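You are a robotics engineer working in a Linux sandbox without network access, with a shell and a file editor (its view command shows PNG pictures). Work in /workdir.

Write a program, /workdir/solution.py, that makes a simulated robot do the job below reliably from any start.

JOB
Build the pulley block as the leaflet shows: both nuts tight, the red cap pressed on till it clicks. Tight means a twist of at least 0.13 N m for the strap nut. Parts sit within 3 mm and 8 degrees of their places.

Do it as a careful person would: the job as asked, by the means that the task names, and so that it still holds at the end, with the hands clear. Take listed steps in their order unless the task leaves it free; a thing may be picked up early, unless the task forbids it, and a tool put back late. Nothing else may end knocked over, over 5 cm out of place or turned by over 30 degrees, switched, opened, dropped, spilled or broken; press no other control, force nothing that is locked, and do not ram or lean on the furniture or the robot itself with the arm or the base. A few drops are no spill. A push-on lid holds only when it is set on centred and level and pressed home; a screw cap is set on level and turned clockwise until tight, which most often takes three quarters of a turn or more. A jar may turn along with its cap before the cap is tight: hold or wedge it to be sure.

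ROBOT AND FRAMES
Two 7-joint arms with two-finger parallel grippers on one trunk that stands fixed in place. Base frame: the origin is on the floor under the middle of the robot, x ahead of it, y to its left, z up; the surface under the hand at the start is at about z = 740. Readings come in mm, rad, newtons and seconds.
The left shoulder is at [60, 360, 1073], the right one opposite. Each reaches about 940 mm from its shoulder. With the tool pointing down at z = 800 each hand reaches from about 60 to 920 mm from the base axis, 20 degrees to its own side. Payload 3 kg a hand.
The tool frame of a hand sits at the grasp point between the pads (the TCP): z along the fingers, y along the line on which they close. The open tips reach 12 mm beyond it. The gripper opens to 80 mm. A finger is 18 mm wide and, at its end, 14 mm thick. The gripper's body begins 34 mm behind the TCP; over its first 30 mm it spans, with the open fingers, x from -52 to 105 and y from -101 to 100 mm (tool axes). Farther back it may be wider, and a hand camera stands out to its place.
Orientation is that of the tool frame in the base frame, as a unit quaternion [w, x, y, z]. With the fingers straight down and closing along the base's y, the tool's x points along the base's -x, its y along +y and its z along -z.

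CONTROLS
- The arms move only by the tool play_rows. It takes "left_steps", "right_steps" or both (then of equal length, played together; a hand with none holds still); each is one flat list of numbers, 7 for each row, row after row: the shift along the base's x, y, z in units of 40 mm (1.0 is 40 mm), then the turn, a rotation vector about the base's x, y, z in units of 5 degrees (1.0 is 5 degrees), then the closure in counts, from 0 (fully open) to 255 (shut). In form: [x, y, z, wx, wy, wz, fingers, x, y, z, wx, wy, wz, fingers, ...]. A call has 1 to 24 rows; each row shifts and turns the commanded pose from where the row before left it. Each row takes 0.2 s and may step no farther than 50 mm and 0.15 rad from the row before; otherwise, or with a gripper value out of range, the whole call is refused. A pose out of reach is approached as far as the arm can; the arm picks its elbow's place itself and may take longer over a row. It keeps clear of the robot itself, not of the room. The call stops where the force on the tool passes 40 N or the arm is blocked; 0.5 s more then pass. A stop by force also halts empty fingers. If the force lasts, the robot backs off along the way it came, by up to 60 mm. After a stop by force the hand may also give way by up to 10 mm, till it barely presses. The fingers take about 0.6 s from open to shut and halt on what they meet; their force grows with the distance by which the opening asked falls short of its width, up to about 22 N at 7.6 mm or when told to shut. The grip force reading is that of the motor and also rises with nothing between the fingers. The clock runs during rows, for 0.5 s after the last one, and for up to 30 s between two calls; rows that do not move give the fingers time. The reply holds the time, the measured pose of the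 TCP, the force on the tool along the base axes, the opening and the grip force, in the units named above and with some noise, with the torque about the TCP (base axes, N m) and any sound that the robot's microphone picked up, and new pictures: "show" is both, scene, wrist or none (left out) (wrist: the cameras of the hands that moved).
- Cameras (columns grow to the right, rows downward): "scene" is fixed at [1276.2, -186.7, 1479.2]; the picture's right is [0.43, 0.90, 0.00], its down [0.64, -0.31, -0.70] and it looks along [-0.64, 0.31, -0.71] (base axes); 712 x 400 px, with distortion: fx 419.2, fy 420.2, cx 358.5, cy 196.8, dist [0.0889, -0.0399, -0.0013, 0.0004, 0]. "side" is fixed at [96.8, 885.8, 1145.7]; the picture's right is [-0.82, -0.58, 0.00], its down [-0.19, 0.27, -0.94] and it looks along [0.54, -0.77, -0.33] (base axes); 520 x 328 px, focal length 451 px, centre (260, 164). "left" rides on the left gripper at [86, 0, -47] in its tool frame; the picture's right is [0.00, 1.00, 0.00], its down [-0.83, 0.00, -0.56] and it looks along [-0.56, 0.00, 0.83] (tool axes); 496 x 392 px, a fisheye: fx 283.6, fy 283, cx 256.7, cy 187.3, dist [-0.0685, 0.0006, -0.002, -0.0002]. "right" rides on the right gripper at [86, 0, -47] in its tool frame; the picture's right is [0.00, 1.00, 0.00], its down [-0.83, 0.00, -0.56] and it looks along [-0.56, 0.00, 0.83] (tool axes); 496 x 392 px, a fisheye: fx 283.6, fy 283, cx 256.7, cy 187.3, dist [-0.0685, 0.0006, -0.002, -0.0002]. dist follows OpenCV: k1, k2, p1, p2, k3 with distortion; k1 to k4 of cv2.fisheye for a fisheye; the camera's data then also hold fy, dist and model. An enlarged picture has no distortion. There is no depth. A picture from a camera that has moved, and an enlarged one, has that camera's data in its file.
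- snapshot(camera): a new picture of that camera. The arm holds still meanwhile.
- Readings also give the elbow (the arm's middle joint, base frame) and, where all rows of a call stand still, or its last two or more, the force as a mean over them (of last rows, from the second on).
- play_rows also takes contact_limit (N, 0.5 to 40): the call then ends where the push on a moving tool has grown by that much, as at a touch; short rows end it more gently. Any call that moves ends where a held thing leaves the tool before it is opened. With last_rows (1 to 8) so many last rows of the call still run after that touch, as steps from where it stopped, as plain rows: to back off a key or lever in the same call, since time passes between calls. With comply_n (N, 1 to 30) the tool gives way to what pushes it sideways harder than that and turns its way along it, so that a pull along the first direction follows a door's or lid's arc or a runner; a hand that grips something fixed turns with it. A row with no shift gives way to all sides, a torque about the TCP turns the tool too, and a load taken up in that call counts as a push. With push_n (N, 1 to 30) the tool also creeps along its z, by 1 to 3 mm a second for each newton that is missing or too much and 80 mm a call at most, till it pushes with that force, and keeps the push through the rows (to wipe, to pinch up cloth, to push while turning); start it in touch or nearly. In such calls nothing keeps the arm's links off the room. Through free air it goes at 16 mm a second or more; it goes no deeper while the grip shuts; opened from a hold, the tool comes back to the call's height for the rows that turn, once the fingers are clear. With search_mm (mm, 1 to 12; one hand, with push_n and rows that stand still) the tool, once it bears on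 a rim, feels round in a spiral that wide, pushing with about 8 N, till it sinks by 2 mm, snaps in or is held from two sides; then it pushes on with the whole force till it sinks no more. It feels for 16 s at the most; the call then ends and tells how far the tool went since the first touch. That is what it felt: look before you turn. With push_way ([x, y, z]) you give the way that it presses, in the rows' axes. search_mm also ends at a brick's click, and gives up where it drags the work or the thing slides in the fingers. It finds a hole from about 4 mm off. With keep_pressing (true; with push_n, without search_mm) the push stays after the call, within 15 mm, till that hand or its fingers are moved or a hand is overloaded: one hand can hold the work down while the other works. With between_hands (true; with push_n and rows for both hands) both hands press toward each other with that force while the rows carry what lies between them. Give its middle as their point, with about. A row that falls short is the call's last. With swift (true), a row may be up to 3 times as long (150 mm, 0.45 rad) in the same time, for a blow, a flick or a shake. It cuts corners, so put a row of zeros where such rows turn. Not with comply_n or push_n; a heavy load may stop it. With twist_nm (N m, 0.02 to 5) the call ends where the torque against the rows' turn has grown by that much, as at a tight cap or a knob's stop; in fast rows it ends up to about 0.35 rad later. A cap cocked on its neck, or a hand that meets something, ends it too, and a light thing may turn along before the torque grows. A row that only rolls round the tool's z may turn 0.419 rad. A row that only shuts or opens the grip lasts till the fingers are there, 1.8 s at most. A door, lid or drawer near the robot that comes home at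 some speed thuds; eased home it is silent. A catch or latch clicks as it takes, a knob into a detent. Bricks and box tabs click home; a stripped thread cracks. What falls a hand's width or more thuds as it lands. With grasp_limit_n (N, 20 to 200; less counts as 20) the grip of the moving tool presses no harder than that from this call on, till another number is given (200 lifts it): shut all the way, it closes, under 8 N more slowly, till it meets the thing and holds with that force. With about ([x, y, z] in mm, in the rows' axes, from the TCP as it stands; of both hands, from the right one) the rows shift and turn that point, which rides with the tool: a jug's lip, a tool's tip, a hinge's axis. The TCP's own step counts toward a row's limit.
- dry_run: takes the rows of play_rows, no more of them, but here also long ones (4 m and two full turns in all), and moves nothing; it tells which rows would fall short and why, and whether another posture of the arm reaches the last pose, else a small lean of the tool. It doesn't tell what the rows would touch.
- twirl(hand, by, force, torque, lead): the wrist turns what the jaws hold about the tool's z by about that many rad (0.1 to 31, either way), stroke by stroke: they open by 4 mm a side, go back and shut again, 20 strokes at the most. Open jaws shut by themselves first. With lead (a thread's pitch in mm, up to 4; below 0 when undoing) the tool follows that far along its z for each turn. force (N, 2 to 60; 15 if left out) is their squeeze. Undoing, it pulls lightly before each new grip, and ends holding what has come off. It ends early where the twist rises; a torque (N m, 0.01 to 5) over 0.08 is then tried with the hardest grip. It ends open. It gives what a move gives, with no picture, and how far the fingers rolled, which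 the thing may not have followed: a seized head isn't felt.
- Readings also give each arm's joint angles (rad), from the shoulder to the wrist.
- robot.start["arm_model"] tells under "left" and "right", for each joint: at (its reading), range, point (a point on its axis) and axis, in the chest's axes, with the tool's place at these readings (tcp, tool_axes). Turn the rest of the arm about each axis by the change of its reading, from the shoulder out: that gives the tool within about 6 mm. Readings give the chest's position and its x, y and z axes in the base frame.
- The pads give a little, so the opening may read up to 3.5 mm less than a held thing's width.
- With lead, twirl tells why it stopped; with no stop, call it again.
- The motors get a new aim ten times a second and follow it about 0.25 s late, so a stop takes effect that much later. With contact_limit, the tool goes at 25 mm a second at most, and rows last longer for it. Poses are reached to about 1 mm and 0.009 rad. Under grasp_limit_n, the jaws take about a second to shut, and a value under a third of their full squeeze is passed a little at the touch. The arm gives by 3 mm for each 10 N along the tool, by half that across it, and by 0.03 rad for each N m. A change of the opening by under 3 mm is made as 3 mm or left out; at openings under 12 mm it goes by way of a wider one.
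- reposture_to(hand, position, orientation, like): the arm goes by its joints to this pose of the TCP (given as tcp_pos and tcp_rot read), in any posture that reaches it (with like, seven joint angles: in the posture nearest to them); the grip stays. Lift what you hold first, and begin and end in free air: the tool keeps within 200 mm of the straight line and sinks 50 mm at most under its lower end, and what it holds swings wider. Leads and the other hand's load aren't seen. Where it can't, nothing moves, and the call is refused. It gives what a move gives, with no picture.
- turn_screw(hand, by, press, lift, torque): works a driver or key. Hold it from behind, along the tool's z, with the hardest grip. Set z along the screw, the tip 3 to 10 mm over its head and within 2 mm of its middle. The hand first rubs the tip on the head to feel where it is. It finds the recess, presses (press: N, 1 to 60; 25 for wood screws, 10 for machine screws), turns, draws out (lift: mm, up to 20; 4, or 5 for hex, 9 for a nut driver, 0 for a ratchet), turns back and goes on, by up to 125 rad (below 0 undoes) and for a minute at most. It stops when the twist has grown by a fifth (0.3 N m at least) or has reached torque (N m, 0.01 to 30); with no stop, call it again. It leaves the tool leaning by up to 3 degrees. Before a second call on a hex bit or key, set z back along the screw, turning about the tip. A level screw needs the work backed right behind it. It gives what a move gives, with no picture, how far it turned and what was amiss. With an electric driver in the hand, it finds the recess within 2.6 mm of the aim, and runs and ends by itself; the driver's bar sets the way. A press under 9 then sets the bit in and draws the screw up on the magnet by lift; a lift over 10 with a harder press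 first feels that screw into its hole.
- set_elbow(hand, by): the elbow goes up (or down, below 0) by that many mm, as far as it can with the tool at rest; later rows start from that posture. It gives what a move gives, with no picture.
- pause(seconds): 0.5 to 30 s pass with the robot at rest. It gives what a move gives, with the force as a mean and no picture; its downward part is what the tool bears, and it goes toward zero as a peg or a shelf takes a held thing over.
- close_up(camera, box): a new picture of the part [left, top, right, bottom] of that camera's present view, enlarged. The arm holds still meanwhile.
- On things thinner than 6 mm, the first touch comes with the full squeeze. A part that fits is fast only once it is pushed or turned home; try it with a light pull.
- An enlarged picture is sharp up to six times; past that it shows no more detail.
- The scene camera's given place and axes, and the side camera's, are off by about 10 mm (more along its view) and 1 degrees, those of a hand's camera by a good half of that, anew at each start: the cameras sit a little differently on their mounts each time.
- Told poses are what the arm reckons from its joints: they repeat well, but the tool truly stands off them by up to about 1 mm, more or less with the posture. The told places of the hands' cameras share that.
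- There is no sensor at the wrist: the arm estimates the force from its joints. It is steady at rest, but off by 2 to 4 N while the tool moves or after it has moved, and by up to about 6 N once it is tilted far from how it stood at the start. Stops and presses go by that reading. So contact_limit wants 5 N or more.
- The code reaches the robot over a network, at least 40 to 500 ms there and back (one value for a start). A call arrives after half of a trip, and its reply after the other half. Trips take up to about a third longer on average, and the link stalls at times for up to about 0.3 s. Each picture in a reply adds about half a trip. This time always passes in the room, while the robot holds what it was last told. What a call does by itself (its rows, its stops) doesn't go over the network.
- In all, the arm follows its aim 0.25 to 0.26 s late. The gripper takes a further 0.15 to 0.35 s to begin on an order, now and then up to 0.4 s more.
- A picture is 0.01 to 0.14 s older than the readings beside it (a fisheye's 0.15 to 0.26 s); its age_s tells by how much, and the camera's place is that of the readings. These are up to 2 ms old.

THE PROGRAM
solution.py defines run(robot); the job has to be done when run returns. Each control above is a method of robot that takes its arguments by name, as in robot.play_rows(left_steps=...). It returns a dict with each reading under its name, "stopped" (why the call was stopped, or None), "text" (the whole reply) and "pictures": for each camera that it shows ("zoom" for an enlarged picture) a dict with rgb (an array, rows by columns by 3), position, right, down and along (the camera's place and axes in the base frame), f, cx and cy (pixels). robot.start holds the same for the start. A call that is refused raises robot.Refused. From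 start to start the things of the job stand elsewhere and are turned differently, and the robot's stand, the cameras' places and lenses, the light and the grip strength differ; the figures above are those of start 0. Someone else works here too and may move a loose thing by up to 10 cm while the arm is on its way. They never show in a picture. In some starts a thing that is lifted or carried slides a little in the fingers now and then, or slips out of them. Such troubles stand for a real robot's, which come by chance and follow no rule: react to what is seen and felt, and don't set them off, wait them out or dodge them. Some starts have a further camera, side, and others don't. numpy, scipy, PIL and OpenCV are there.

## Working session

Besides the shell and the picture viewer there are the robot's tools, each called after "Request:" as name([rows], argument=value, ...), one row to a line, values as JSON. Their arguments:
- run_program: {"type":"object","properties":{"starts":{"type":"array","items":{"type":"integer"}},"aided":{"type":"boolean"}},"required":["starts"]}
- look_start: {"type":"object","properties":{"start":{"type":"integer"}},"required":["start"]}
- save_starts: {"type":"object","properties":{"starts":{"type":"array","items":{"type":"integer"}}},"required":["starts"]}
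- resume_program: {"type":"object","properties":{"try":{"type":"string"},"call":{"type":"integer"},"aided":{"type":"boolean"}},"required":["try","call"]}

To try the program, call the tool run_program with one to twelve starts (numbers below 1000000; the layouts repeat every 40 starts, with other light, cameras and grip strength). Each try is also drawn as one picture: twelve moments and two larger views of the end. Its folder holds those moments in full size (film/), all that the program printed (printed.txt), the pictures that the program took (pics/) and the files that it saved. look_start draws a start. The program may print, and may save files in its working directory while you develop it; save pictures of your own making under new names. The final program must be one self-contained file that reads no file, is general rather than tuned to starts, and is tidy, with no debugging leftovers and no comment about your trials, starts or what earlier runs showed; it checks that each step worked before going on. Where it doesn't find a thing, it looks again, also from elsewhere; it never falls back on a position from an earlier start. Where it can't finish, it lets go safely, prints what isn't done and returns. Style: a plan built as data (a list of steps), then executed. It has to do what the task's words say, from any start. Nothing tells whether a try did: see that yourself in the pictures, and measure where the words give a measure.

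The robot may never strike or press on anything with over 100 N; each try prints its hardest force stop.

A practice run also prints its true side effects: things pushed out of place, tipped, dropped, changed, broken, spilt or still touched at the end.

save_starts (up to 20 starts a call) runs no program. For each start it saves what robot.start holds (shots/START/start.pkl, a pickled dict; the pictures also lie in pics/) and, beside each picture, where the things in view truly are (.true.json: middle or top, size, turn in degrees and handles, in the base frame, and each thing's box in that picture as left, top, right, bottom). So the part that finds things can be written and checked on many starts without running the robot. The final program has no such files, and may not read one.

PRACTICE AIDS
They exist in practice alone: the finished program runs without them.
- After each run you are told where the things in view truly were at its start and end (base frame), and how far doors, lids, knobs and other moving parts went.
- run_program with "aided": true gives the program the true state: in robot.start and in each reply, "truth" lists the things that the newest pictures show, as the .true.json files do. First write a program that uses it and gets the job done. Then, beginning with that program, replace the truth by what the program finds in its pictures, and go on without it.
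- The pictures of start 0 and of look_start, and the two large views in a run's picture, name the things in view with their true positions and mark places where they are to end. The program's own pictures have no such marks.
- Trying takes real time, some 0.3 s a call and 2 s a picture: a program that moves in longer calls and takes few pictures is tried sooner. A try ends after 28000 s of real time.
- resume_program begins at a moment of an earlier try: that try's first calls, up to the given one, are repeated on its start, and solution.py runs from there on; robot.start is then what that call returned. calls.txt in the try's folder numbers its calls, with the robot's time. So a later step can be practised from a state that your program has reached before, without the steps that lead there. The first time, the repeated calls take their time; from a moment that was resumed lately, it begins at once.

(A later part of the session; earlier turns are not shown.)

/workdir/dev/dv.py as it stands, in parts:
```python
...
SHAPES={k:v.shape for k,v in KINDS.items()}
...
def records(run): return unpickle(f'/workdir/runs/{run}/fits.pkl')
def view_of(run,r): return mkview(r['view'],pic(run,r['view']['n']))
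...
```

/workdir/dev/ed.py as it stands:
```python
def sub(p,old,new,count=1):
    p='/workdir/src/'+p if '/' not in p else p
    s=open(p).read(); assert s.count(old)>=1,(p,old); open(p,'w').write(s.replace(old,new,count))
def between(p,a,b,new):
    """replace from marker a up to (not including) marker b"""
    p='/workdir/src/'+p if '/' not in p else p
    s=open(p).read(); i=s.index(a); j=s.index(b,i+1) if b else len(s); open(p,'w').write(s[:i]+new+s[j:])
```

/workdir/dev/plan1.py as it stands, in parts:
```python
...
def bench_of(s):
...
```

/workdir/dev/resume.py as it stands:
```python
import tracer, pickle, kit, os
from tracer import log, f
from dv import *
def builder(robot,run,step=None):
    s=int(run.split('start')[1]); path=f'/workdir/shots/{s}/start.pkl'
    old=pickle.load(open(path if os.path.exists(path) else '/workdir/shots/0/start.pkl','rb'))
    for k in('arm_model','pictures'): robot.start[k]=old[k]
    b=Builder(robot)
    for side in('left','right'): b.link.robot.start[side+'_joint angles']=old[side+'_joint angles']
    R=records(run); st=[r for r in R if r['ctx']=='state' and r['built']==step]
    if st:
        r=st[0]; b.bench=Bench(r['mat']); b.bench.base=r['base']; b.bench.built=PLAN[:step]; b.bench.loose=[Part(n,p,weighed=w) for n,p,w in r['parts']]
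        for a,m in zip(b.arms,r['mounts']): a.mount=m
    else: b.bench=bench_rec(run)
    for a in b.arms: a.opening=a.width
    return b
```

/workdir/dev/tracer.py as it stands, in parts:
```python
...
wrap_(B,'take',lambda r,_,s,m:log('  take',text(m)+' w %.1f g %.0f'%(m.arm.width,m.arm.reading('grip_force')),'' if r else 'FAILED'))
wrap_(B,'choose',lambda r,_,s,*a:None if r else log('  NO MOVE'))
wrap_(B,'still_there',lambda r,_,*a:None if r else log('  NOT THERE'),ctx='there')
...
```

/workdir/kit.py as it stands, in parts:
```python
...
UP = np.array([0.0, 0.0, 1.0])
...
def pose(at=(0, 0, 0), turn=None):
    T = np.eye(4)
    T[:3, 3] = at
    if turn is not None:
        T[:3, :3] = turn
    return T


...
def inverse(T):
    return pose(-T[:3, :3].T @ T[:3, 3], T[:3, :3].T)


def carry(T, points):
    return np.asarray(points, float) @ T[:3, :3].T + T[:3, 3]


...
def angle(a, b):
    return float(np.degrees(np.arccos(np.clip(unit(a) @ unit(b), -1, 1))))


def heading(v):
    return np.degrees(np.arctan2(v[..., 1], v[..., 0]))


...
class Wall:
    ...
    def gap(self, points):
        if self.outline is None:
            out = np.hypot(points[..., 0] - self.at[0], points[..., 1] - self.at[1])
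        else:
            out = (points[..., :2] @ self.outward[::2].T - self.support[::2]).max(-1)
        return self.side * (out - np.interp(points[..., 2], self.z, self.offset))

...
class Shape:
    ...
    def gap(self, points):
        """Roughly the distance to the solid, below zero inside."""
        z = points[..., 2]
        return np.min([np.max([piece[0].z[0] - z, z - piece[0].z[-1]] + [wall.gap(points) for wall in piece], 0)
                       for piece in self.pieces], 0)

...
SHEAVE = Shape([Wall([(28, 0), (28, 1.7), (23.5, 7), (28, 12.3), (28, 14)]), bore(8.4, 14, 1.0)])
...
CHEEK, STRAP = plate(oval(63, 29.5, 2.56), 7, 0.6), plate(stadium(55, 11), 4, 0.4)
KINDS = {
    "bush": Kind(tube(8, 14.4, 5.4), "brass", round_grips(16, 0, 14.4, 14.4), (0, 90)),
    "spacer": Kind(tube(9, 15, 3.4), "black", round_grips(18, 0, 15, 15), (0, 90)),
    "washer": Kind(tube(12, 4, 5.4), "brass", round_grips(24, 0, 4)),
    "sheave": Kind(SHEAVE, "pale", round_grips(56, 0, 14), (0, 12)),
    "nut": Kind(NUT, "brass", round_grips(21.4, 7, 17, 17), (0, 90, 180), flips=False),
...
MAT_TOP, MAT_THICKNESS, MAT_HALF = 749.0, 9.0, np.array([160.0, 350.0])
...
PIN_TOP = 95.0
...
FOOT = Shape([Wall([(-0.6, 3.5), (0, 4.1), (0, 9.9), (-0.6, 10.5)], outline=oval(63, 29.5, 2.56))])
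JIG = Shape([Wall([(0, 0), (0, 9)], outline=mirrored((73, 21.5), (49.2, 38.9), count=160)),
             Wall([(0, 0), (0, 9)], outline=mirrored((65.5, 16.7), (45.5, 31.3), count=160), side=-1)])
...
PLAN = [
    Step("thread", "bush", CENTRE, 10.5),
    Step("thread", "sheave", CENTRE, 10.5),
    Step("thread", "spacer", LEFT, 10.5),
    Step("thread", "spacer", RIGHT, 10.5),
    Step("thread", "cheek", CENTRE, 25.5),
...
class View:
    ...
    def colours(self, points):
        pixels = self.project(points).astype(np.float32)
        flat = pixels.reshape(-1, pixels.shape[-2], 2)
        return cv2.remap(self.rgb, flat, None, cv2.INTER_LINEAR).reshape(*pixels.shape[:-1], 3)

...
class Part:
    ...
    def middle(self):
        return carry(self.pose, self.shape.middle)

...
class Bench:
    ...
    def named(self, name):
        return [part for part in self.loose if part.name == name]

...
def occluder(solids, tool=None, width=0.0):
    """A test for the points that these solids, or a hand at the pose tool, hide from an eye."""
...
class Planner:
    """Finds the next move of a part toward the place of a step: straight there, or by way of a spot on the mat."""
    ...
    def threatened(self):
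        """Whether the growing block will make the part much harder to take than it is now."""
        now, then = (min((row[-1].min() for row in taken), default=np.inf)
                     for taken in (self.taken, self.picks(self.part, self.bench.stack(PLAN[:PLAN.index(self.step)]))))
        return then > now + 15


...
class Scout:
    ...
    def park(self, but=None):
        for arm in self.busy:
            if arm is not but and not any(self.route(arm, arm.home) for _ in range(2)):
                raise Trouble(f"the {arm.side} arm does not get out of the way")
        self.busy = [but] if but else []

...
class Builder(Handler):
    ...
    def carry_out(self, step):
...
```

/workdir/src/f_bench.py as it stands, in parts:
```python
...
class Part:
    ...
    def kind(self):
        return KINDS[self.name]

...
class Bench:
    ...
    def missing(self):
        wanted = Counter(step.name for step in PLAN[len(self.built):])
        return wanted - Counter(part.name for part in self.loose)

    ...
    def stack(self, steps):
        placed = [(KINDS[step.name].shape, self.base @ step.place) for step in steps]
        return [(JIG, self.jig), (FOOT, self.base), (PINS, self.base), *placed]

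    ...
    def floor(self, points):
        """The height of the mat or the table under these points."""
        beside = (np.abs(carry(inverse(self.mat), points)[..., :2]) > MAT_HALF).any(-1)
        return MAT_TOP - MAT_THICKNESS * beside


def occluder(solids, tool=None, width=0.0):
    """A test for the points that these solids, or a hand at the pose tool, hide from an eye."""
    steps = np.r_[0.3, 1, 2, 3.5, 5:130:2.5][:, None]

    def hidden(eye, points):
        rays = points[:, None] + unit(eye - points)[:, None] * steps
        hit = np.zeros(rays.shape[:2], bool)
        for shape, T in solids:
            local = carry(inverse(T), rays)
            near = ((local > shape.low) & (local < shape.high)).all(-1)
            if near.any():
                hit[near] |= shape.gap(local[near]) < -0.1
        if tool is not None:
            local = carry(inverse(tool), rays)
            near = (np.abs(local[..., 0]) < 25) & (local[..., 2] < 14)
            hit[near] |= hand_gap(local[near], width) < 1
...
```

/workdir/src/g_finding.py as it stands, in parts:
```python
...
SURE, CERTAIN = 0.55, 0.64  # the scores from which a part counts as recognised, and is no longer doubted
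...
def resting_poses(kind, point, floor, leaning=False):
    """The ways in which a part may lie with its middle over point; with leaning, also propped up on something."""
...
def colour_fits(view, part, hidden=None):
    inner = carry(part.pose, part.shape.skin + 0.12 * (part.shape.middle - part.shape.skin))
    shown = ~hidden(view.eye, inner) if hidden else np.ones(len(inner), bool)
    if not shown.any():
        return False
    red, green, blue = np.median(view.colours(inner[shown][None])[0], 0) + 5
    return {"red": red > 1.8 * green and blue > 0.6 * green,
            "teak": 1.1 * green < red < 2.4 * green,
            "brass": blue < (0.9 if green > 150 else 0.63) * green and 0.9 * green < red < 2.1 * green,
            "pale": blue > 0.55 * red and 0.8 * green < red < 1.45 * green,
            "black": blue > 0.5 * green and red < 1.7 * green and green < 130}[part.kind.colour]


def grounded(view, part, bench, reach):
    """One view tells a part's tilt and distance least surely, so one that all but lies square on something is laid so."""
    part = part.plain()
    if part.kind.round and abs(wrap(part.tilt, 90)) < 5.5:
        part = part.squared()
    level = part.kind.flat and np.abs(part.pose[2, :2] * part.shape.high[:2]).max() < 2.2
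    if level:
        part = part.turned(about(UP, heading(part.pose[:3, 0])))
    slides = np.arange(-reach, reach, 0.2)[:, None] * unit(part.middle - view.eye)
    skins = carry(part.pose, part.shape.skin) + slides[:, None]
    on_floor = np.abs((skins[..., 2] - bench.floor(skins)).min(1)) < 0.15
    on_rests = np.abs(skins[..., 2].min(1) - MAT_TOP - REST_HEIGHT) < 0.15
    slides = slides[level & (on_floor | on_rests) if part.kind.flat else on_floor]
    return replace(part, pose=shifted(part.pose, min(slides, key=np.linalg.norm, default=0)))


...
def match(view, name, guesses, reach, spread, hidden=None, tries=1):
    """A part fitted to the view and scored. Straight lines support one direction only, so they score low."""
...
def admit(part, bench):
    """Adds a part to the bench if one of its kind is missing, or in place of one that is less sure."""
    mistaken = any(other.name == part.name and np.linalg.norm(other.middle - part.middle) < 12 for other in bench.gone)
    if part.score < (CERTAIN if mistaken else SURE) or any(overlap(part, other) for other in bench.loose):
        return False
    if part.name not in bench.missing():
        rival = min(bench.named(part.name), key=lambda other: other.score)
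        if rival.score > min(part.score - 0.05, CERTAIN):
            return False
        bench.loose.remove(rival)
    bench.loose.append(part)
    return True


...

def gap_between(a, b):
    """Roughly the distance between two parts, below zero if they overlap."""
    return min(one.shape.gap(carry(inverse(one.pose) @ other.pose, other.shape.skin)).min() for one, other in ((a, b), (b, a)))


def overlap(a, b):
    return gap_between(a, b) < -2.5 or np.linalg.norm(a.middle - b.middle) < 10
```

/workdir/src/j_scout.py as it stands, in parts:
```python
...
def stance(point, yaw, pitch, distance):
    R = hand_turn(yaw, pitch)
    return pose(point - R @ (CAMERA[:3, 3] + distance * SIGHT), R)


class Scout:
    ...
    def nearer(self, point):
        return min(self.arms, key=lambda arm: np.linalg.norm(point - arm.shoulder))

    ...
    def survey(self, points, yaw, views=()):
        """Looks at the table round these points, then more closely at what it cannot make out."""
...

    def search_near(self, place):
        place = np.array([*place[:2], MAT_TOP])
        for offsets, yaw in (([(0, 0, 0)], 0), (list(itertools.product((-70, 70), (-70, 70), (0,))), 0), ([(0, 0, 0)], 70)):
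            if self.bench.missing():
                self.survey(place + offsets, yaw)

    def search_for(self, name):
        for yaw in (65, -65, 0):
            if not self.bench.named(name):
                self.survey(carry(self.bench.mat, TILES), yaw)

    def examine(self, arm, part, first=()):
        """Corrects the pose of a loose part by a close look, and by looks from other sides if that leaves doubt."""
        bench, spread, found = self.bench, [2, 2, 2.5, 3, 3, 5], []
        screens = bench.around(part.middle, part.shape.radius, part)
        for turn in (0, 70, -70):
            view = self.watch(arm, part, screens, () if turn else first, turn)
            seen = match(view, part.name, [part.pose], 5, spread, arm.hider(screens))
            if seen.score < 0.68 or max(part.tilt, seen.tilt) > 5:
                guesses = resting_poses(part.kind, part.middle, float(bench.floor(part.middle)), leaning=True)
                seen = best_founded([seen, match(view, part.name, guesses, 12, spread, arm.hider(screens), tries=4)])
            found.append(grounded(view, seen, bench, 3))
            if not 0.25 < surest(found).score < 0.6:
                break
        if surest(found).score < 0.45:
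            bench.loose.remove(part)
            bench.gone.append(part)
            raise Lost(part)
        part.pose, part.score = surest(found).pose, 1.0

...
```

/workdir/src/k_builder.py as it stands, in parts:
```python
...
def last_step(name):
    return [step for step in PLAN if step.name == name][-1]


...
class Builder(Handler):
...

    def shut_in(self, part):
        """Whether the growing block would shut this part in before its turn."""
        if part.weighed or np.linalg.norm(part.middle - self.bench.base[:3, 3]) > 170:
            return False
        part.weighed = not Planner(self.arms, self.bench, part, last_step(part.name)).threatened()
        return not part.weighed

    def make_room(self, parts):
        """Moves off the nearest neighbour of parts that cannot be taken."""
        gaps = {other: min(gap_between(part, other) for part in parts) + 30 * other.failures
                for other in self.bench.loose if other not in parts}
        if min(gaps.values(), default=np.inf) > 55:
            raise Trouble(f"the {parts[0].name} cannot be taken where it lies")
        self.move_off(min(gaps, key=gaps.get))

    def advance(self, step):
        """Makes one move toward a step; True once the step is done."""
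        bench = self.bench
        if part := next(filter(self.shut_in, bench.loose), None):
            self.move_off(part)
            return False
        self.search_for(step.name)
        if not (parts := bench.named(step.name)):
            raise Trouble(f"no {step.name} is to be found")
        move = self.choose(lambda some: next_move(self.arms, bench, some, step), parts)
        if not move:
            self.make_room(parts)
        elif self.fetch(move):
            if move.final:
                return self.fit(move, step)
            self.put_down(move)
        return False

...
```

View /tmp/a.png

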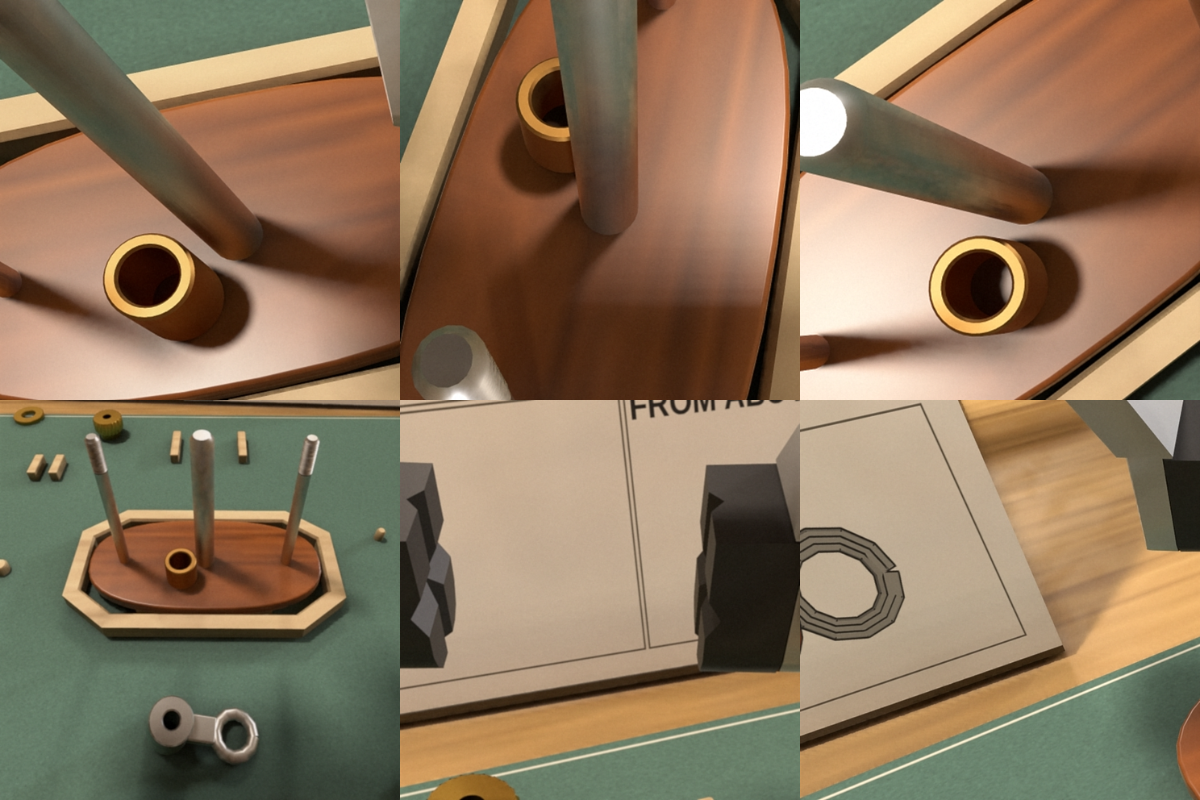

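```bash
cd /workdir && cat > /tmp/t9.py <<'EOF'
from dv import *
import os,kit
SH=SHAPES|{n:getattr(kit,n) for n in('PINS','TIPS','FOOT','JIG','MAT','STAND')}
rows=[]
for run in sorted(os.listdir('runs')):
    if run<'024' or not os.path.exists(f'runs/{run}/fits.pkl') or not glob.glob(f'runs/{run}/pics/*_zoom.png'): continue
    for r in records(run):
        if r.get('shape') in('bush','washer','nut') and r['ctx'] in('identify','examine','inspect') and r.get('score',r.get('support'))>0.55:
            v=view_of(run,r); sh=SH[r['shape']]
            inner=carry(r['pose'],sh.skin+0.12*(sh.middle-sh.skin))
            a=r.get('hidden')
            if a: inner=inner[~occluder([(SH[n],T) for n,T in a[0]],a[1],a[2])(v.eye,inner)]
            c=v.colours(inner[None])[0].astype(float)+5; q=c[:,2]/c[:,1]
            rows.append((np.percentile(q,25),np.median(q),np.median(c,0).round(),run,r['ctx'],r['shape'],r['view']['n']))
rows.sort(key=lambda r:-r[0]); print(len(rows))
for r in rows[:14]: print('%.2f %.2f'%r[:2],*r[2:])
EOF
./py /tmp/t9.py
```

```text
449
0.85 0.85 [177. 157. 134.] 025_start9 identify bush 83
0.84 0.85 [185. 165. 141.] 027_start32 identify bush 47
0.84 0.86 [237. 203. 174.] 027_start4 identify bush 40
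0.59 0.62 [166. 160. 101.] 024_start41 identify washer 24
0.54 0.57 [244. 180. 101.] 025_start4 examine bush 226
0.52 0.57 [228. 162.  85.] 025_start4 examine bush 225
0.50 0.53 [258. 228. 122.] 024_start45 identify washer 7
0.50 0.54 [234. 198. 107.] 027_start36 identify washer 25
0.50 0.52 [67. 62. 37.] 027_start12 examine bush 36
0.50 0.54 [68. 56. 34.] 025_start1 identify bush 26
0.49 0.53 [83. 70. 37.] 025_start4 identify bush 215
0.49 0.54 [78. 70. 40.] 027_start6 examine bush 92
0.49 0.52 [236. 195.  99.] 025_start5 identify washer 7
0.49 0.52 [69. 56. 30.] 025_start2 examine bush 44
```

```bash
cd /workdir && cat > /tmp/e1.py <<'EOF'
from ed import *
sub('g_finding.py','''    red, green, blue = np.median(view.colours(inner[shown][None])[0], 0) + 5
''','''    colours = view.colours(inner[shown][None])[0] + 5.0
    red, green, blue = np.median(colours, 0)
''')
sub('g_finding.py','''"brass": blue < (0.9 if green > 150 else 0.63) * green and 0.9 * green < red < 2.1 * green,''',
 '''"brass": np.percentile(colours[:, 2] / colours[:, 1], 25) < 0.68 and 0.9 * green < red < 2.1 * green,''')
sub('f_bench.py','''        return MAT_TOP - MAT_THICKNESS * beside
''','''        return MAT_TOP - MAT_THICKNESS * beside

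    def support(self, points):
        """The same, but for points over the block the height of the plate or sheave under them."""
        heights = self.floor(points)
        for shape, T in self.stack(self.built):
            if shape in (JIG, FOOT, CHEEK, SHEAVE, STRAP):
                local = carry(inverse(T), points)
                over = (shape.pieces[0][0].gap(local) < -2.5) & (local[..., 2] > shape.high[2] - 3)
                heights = np.where(over, np.maximum(heights, T[2, 3] + shape.high[2]), heights)
        return heights

    def on_block(self, part):
        return (self.support(carry(part.pose, part.shape.skin)) > MAT_TOP).any()

    def fitted(self):
        return [Part(step.name, self.base @ step.place) for step in self.built]
''')
sub('g_finding.py','on_floor = np.abs((skins[..., 2] - bench.floor(skins)).min(1)) < 0.15','on_floor = np.abs((skins[..., 2] - bench.support(skins)).min(1)) < 0.15')
sub('g_finding.py','''    if part.score < (CERTAIN if mistaken else SURE) or any(overlap(part, other) for other in bench.loose):
        return False
''','''    if part.score < (CERTAIN if mistaken else SURE) or any(overlap(part, other) for other in bench.loose + bench.fitted()):
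        return False
''')
sub('g_finding.py','''def gap_between(''','''def recognise_on_block(view, bench):
    """Adds the missing parts that lie on the block to the bench."""
    points = carry(bench.base, [(x, y, PIN_TOP) for x in range(-60, 61, 24) for y in (-22, 0, 22)])
    hidden = occluder(bench.stack(bench.built))
    for name in bench.missing():
        found = [match(view, name, resting_poses(KINDS[name], point, floor, leaning=True), 16, [3, 3, 4, 4, 4, 8], hidden)
                 for point, floor in zip(points, bench.support(points))]
        for part in sorted(found, key=lambda part: -part.evidence):
            if name in bench.missing():
                admit(grounded(view, part, bench, 6), bench)


def gap_between(''')
between('j_scout.py','    def search_near(','    def search_for','''    def lacks_parts(self):
        """Whether a part is missing, once the doubtful ones have been looked at closely."""
        for part in [part for part in self.bench.loose if part.score < CERTAIN]:
            with contextlib.suppress(Lost):
                self.examine(self.nearer(part.middle), part)
        return bool(self.bench.missing())

    def search_block(self, turn):
        point = carry(self.bench.base, (PLAN[len(self.bench.built)].seat + 7) * UP)
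        arm = self.nearer(point)
        view = self.view(arm, stance(point, heading(point - arm.shoulder) + turn, -24, 170), point, 85)
        recognise_on_block(view, self.bench)

    def search_near(self, place):
        """Looks for a part that was lost at this place, on the table and on the block by turns."""
        place = np.array([*place[:2], MAT_TOP])
        square = list(itertools.product((-70, 70), (-70, 70), (0,)))
        for offsets, yaw, turn in (([(0, 0, 0)], 0, 0), (square, 0, 70), ([(0, 0, 0)], 70, -70)):
            if np.linalg.norm(place - self.bench.base[:3, 3]) < 150 and self.lacks_parts():
                self.search_block(turn)
            if self.lacks_parts():
                self.survey(place + offsets, yaw)

''')
sub('j_scout.py','float(bench.floor(part.middle)), leaning=True)','float(bench.support(part.middle)), leaning=True)')
between('k_builder.py','    def shut_in(','    def make_room','''    def in_the_way(self, part):
        """Whether this part lies on the block, or the growing block would shut it in before its turn."""
        if self.bench.on_block(part):
            return True
        if part.weighed or np.linalg.norm(part.middle - self.bench.base[:3, 3]) > 170:
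            return False
        part.weighed = not Planner(self.arms, self.bench, part, last_step(part.name)).threatened()
        return not part.weighed

''')
sub('k_builder.py','filter(self.shut_in, bench.loose)','filter(self.in_the_way, bench.loose)')
EOF
./py /tmp/e1.py && ./build.sh && cat > /tmp/t10.py <<'EOF'
from plan1 import *
rng=np.random.default_rng(0)
b0=bench_of(32)
for k in (0,2,3,5,7,8,10,12,16,17,18,19):
    step=PLAN[k]; kind=KINDS[step.name]; ok=n=0; bad=[]
    b=bench_of(32); b.built=PLAN[:k]; b.loose=[]
    while n<12:
        pt=carry(b.base,[rng.uniform(-60,60),rng.uniform(-28,28),95]); fl=float(b.support(pt))
        if fl<=749+9.5: continue
        g=resting_poses(kind,pt,fl); tilts=np.array([angle(UP,T[:3,2]) for T in g]); want=rng.choice(kind.rests); g=[T for T,t in zip(g,tilts) if abs(t-abs(want))<1]
        p=Part(step.name,g[rng.integers(len(g))])
        if any(sh.gap(carry(inverse(T)@p.pose,p.shape.skin)).min()<-0.3 for sh,T in b.stack(b.built)): continue
        n+=1; b.loose=[p]; pl=Planner(arms,b,p,step)
        if pl.taken: ok+=1
        else: bad.append((*carry(inverse(b.base),p.middle).round().astype(int).tolist(),round(p.tilt)))
    print(k,step.name,ok,n,bad)
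EOF
./py /tmp/t10.py
```

```text
0 bush 7 12 [(28, 2, 18, 90), (14, -7, 18, 0), (23, -6, 18, 90), (-23, -1, 18, 90), (-21, 5, 18, 90)]
2 spacer 10 12 [(-10, 13, 34, 90), (-19, -4, 34, 90)]
3 spacer 7 12 [(11, -10, 34, 90), (16, 0, 32, 0), (25, -2, 34, 90), (-36, 17, 20, 90), (-14, -10, 34, 90)]
5 bush 10 12 [(-33, -8, 40, 90), (24, -12, 40, 90)]
7 small eye 12 12 []
8 large eye 12 12 []
10 bush 12 12 []
12 spacer 12 12 []
16 nut 12 12 []
17 nut 12 12 []
18 washer 11 12 [(-43, 4, 82, 0)]
19 cap 12 12 []
```

```bash
cd /workdir && sed -i "s/^wrap_(B,'choose'/wrap_(B,'search_block',lambda r,_,s,*a:log('block searched; missing',dict(s.bench.missing()),'cpu %.0f'%time.process_time(),[(p.name,f(p.middle,0),'%.2f t%.0f'%(p.score,p.tilt)) for p in s.bench.loose if s.bench.on_block(p)]),ctx='survey')\nwrap_(B,'choose'/" dev/tracer.py && cat > solution.py <<'EOF'
import sys; sys.path[:0]=['/workdir','/workdir/dev']
from resume import *
def run(robot):
    b=builder(robot,'027_start32',0); L=b.bench.loose
    L.remove(min(b.bench.named('bush'),key=lambda p:np.linalg.norm(p.middle[:2]-[582,190])))
    b.bench.named('strap')[0].pose=pose((622,-115,749))
    b.busy=[b.arms[1]]
    try:
        b.search_near(np.array([714,50,892.]))
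        for s in PLAN[:2]: b.carry_out(s)
    except Trouble as e: print(e)
    b.park()
    print(''.join(l[:170].rstrip()+'\n' for l in open('trace.txt') if 'play_rows' not in l or 'STOP' in l))
EOF
```

```text
(no output)
```

Request:
resume_program(try="027_start32", call=94)

```text
start 32: the program ran to its end; ended at 285 s after 61 calls; force stops 0; side effects: none; picture: runs/029_start32/film.png
truly, at the start (base frame, mm): bronze bush middle [582.0, 191.0, 756.0], turned 145.0 degrees; white sheave middle [576.0, 369.0, 756.0], turned -156.0 degrees; black spacer middle [724.0, 417.0, 748.0], turned -1.0 degrees; black spacer middle [621.0, 233.0, 756.0], turned 133.0 degrees; teak cheek middle [610.0, -218.0, 760.0], turned -90.0 degrees; bronze bush middle [630.0, 190.0, 756.0], turned -152.0 degrees; white sheave middle [702.0, 295.0, 756.0], turned 53.0 degrees; small becket eye middle [634.0, 48.0, 755.0], turned -94.0 degrees; large head eye middle [597.0, -41.0, 755.0], turned -20.0 degrees; teak cheek middle [715.0, -218.0, 760.0], turned -90.0 degrees; bronze bush middle [712.0, 206.0, 756.0], turned 32.0 degrees; white sheave middle [791.0, 289.0, 756.0], turned -88.0 degrees; black spacer middle [851.0, 397.0, 756.0], turned 18.0 degrees; black spacer middle [815.0, 421.0, 748.0], turned 174.0 degrees; teak cheek middle [820.0, -218.0, 760.0], turned -90.0 degrees; steel strap middle [825.0, 50.0, 759.0], turned -90.0 degrees
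truly, at the end (base frame, mm): bronze bush middle [715.0, 50.0, 767.0], turned 34.0 degrees; white sheave middle [715.0, 49.0, 767.0], turned 177.0 degrees; black spacer middle [724.0, 417.0, 748.0], turned -1.0 degrees; black spacer middle [621.0, 233.0, 756.0], turned 133.0 degrees; teak cheek middle [610.0, -218.0, 760.0], turned -90.0 degrees; bronze bush middle [630.0, 190.0, 756.0], turned -152.0 degrees; white sheave middle [702.0, 295.0, 756.0], turned 53.0 degrees; small becket eye middle [634.0, 48.0, 755.0], turned -94.0 degrees; large head eye middle [597.0, -41.0, 755.0], turned -20.0 degrees; teak cheek middle [715.0, -218.0, 760.0], turned -90.0 degrees; bronze bush middle [712.0, 206.0, 756.0], turned 32.0 degrees; white sheave middle [791.0, 289.0, 756.0], turned -88.0 degrees; black spacer middle [851.0, 397.0, 756.0], turned 18.0 degrees; black spacer middle [815.0, 421.0, 748.0], turned 174.0 degrees; teak cheek middle [820.0, -218.0, 760.0], turned -90.0 degrees; steel strap middle [624.0, -117.0, 751.0], turned 0.0 degrees
   3  180.8 block searched; missing {} cpu 4 [('bush', '[705 62 767]', '0.73 t0')]
   3  180.8 STEP 0 bush cpu 4 real 123
   7  197.0      fit examine bush pic 2 sup 0.80 d [-0.3 -0.8 1.4] rot [-0.1 -0.3 -0.8]
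  10  201.6      fit there bush pic 3 sup 0.79 d [0.1 0.3 1.3] rot [-0.2 -0.3 0.0]
  15  207.8      shut to 15.1
  15  207.8   take bush r (695 63 775 y165 p-29 r0)->(579 145 768 y90 p-16 r0) drop 0 cost 39 RELAY sh 0.8 st 631 w 15.1 g 22
  20  217.9      fit examine bush pic 4 sup 0.86 d [-0.3 1.5 0.5] rot [-0.5 0.3 2.4]
  23  221.1      fit there bush pic 5 sup 0.83 d [-0.1 -0.8 -0.1] rot [-0.4 0.2 0.0]
  25  224.3      shut to 15.2
  25  224.3   take bush r (579 140 763 y90 p0 r0)->(714 49 812 y75 p0 r0) drop 39 cost 4 sh 1.2 st 642 w 15.2 g 22
  27  227.8      fit load bush pic 6 sup 0.78 d [-0.4 -0.3 -2.8] rot [-25.9 7.8 0.3]
  28  227.8      fit pins PINS pic 7 sup 0.75 d [-0.2 0.4 0.0] rot [0.0 0.0 6.1]
  28  227.8      base [714.6 49.6 749.0] 90.2
  33  236.6   bring True bottom 47.8 lat [-0.2 0.4]
  36  240.6      fit inspect bush pic 8 sup 0.81 d [0.1 0.6 -0.1] rot [-0.1 0.3 0.3]
  36  240.6   SEAT bush [0.6 -0.1 -0.1] tilt 0.4 yaw 0.3
  36  240.6 STEP 1 sheave cpu 9 real 183
  39  248.1      fit examine sheave pic 9 sup 0.78 d [0.5 1.0 0.8] rot [0.2 0.1 0.0]
  42  251.6      fit there sheave pic 10 sup 0.76 d [-0.0 -0.0 0.6] rot [0.2 0.1 -0.0]
  47  258.5      shut to 54.6
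  47  258.5   take sheave l (575 369 763 y-45 p0 r0)->(714 49 813 y-74 p0 r0) drop 40 cost 4 sh 1.2 st 440 w 54.6 g 21
  49  262.9      fit load sheave pic 11 sup 0.67 d [-0.3 -0.7 0.6] rot [26.1 7.2 -0.2]
  50  262.9      fit pins PINS pic 12 sup 0.54 d [0.0 0.1 0.4] rot [0.1 0.0 5.9]
  50  262.9      base [714.6 49.8 749.4] 90.1
  53  269.3   bring True bottom 51.3 lat [-0.2 -0.5]
  56  273.9      fit inspect sheave pic 13 sup 0.81 d [-0.7 -0.7 0.5] rot [0.1 0.5 -0.4]
  56  273.9   SEAT sheave [-0.7 0.8 0.5] tilt 0.6 yaw -0.4
  57  278.2        JOINTS left [1.55 0.21 -1.90 2.28 0.25 0.94 -0.51] [539 520 1020]
  58  279.4        JOINTS left [1.55 0.21 -1.90 2.28 0.25 0.94 -0.51] [540 520 1020]
  59  280.4        JOINTS left [1.55 0.21 -1.90 2.28 0.25 0.94 -0.51] [540 520 1020]
  60  283.7     reposture_to l {'position': [539.6, 519.7, 1020.2], 'orientation': [0.002, 0.002, 1.0, 0.0], 'like': [0.077, -0.044, 0.049, 2.068, 0.002, 1.117, 0.122]} t
```

```bash
cd /workdir && grep -n "strap" runs/027_start9/trace.txt | cut -c1-200; sed -n 298,345p runs/027_start9/trace.txt | grep -v strap | cut -c1-210
```

```text
4:  69   97.2      seen strap 0.32 [508 290 759] tilt 0 pic 30
43:  69   97.2      seen strap 0.83 [775 -0 759] tilt 0 pic 22
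91:  91  191.1      fit examine strap pic 42 sup 0.81 d [0.0 1.2 0.8] rot [0.3 0.3 0.2]
92:  94  197.1      fit there strap pic 43 sup 0.82 d [-0.4 1.0 0.3] rot [0.3 -0.1 -0.1]
95:  96  200.6   take strap l (775 38 768 y-89 p6 r0)->(556 32 762 y-60 p6 r0) drop 2 cost 45 RELAY sh 0.9 st 695 w 21.2 g 34 
299: 404  699.0 STEP 15 strap cpu 160 real 1439
300: 407  709.1      fit examine strap pic 120 sup 0.80 d [-0.0 0.8 0.7] rot [0.4 -0.4 -0.4]
301: 410  713.3      fit there strap pic 121 sup 0.83 d [-0.4 0.0 0.5] rot [0.2 -0.2 -0.0]
304: 414  718.9   take strap l (554 37 761 y-60 p0 r0)->(664 42 838 y-89 p0 r0) drop 0 cost 12 sh 0.8 st 513 w 21.2 g 34 
307: 418  727.6      seen strap 0.79 [574 1 751] tilt 0 pic 122
315: 439  766.4      fit examine strap pic 131 sup 0.77 d [0.2 0.1 0.7] rot [0.5 -0.1 0.0]
316: 442  770.2      fit there strap pic 132 sup 0.83 d [-0.2 -0.1 0.2] rot [0.2 -0.2 -0.0]
319: 446  775.7   take strap l (553 38 761 y-60 p0 r0)->(664 42 838 y-89 p0 r0) drop 0 cost 13 sh 0.7 st 512 w 21.2 g 34 
322: 449  780.0      seen strap 0.85 [571 6 751] tilt 0 pic 133
329: 469  823.8      fit examine strap pic 141 sup 0.73 d [0.6 0.4 0.9] rot [0.6 -0.4 0.3]
330: 469  823.8      fit examine strap pic 141 sup 0.71 d [0.4 0.7 1.0] rot [0.4 -1.3 120.2]
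331: 472  828.5      fit there strap pic 142 sup 0.82 d [-0.6 0.0 0.3] rot [0.2 -0.4 -0.1]
334: 477  835.1   take strap l (547 48 762 y-59 p0 r0)->(664 48 838 y-89 p0 r0) drop 0 cost 10 sh 0.8 st 502 w 21.0 g 35 
335: 479  838.7      fit load strap pic 143 sup 0.71 d [-0.0 -3.0 -22.2] rot [27.2 -0.7 0.2]
340: 489  853.1      fit inspect strap pic 145 sup 0.77 d [-0.1 -0.2 0.9] rot [-0.4 -0.4 -0.2]
341: 489  853.1   SEAT strap [-0.2 0.1 0.9] tilt 0.6 yaw -0.2
 404  699.0   SEAT cheek [0.6 0.3 -0.7] tilt 2.8 yaw -0.7
 413  717.7     play_rows l {'contact_limit': 7.0} tcp [554.2 37.7 761.6] F [1.5 0.1 0.4] w 31.2    
 414  718.9      shut to 21.2
 415  720.0     play_rows l {} tcp [553.2 37.7 817.4] F [1.0 0.8 0.2] w 0.0 STOP:stopped in row 3 (left hand): the held thing left the tool; the commanded pose is now the measured one   
 415  720.0 LOST in check_hold [575 -0 807]
 418  727.6 survey done; missing {'washer': 1} cpu 164
 427  742.5      seen nut 0.28 [429 108 764] tilt 90 pic 125
 427  742.5      seen nut 0.31 [432 108 757] tilt 90 pic 125
 427  742.5      seen nut 0.28 [430 1 759] tilt 90 pic 123
 427  742.5      seen nut 0.28 [429 -102 760] tilt 97 pic 123
 434  755.6 survey done; missing {'washer': 1} cpu 166
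 436  758.0 survey done; missing {'washer': 1} cpu 166
 445  774.5     play_rows l {'contact_limit': 7.0} tcp [553.1 38.4 761.5] F [1.6 0.0 0.9] w 31.0    
 446  775.7      shut to 21.2
 447  777.0     play_rows l {} tcp [553.1 38.3 837.3] F [1.0 1.0 1.3] w 0.0 STOP:stopped in row 4 (left hand): the held thing left the tool; the commanded pose is now the measured one   
 447  777.0 LOST in check_hold [574 1 827]
 449  780.0 survey done; missing {'washer': 1} cpu 170
 458  794.3      seen nut 0.29 [427 109 769] tilt 90 pic 134
 458  794.3      seen nut 0.34 [427 109 769] tilt 90 pic 134
 458  794.3      seen nut 0.27 [433 2 751] tilt 90 pic 136
 464  810.3 survey done; missing {'washer': 1} cpu 172
 467  818.1 survey done; missing {'washer': 1} cpu 172
 476  833.9     play_rows l {'contact_limit': 7.0} tcp [547.0 47.9 761.6] F [1.7 0.4 0.6] w 31.0    
 477  835.1      shut to 21.0
 480  838.7      fit pins PINS pic 144 sup 0.61 d [-0.2 -0.1 -0.3] rot [0.0 -0.0 5.6]
 480  838.7      base [664.8 -0.4 748.6] 89.6
 486  847.7     play_rows l {'contact_limit': 7.0} tcp [665.2 48.1 838.8] F [0.9 0.8 0.8] w 21.0    
 486  847.7   bring True bottom 78.0 lat [0.1 0.2]
 489  853.1 STEP 16 nut cpu 177 real 1637
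 492  861.7      fit examine nut pic 146 sup 0.74 d [-0.6 -1.5 2.4] rot [-0.2 -0.0 -0.4]
 492  861.7      fit examine nut pic 146 sup 0.31 d [-0.0 -0.1 0.4] rot [0.4 -0.3 0.5]
 495  865.3      fit there nut pic 147 sup 0.65 d [-0.6 -0.5 1.4] rot [-0.4 0.2 -0.2]
```

```bash
cd /workdir && rm -rf src_v25 && cp -r src src_v25 && printf "import sys; sys.path[:0]=['/workdir','/workdir/dev']\nfrom tracer import run\n" > solution.py && cp solution.py dev/sol_full.py && timeout 500 ./py dev/mock.py 0 2>&1 | cut -c1-170 | tail -14; df -h /workdir | tail -1; du -sh runs
```

```text
   take cheek l (715 100 824 y-90 p5 r0)->(715 99 813 y-90 p0 r0) drop 28 cost 4 sh 1.0 st 612 True
   take sheave l (714 101 812 y-60 p0 r0)->(715 100 813 y-60 p0 r0) drop 14 cost 7 sh 0.9 st 618 True
   take small eye l (714 148 797 y-78 p36 r0)->(715 148 797 y-90 p35 r0) drop 0 cost 21 sh 1.0 st 563 True
   take large eye l (703 23 795 y-110 p-12 r0)->(715 21 795 y-90 p-11 r0) drop -0 cost 19 grip w35 c14 a0 sh 1.0 st 649 True
   take sheave l (714 101 831 y-60 p0 r0)->(715 100 817 y-60 p0 r0) drop -0 cost 0 sh 1.2 st 616 True
   take cheek l (715 100 838 y-90 p5 r0)->(715 99 830 y-90 p0 r0) drop 2 cost 1 sh 1.0 st 611 True
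   take strap l (715 100 844 y-90 p5 r0)->(715 99 838 y-90 p0 r0) drop 4 cost 2 sh 1.0 st 611 True
   take nut l (715 144 857 y-60 p0 r0)->(715 144 848 y-60 p0 r0) drop -0 cost 0 sh 1.0 st 602 True
   take cheek l (716 101 830 y-85 p0 r0)->(715 100 830 y-90 p0 r0) drop 0 cost 1 sh 1.0 st 618 True
0 rows 2090 ['(540 520 1020 y0 p0 r0)', '(540 -520 1020 y0 p0 r0)']
/dev/vda        252G  3.5G   78G   5% /
1.9G	runs
```

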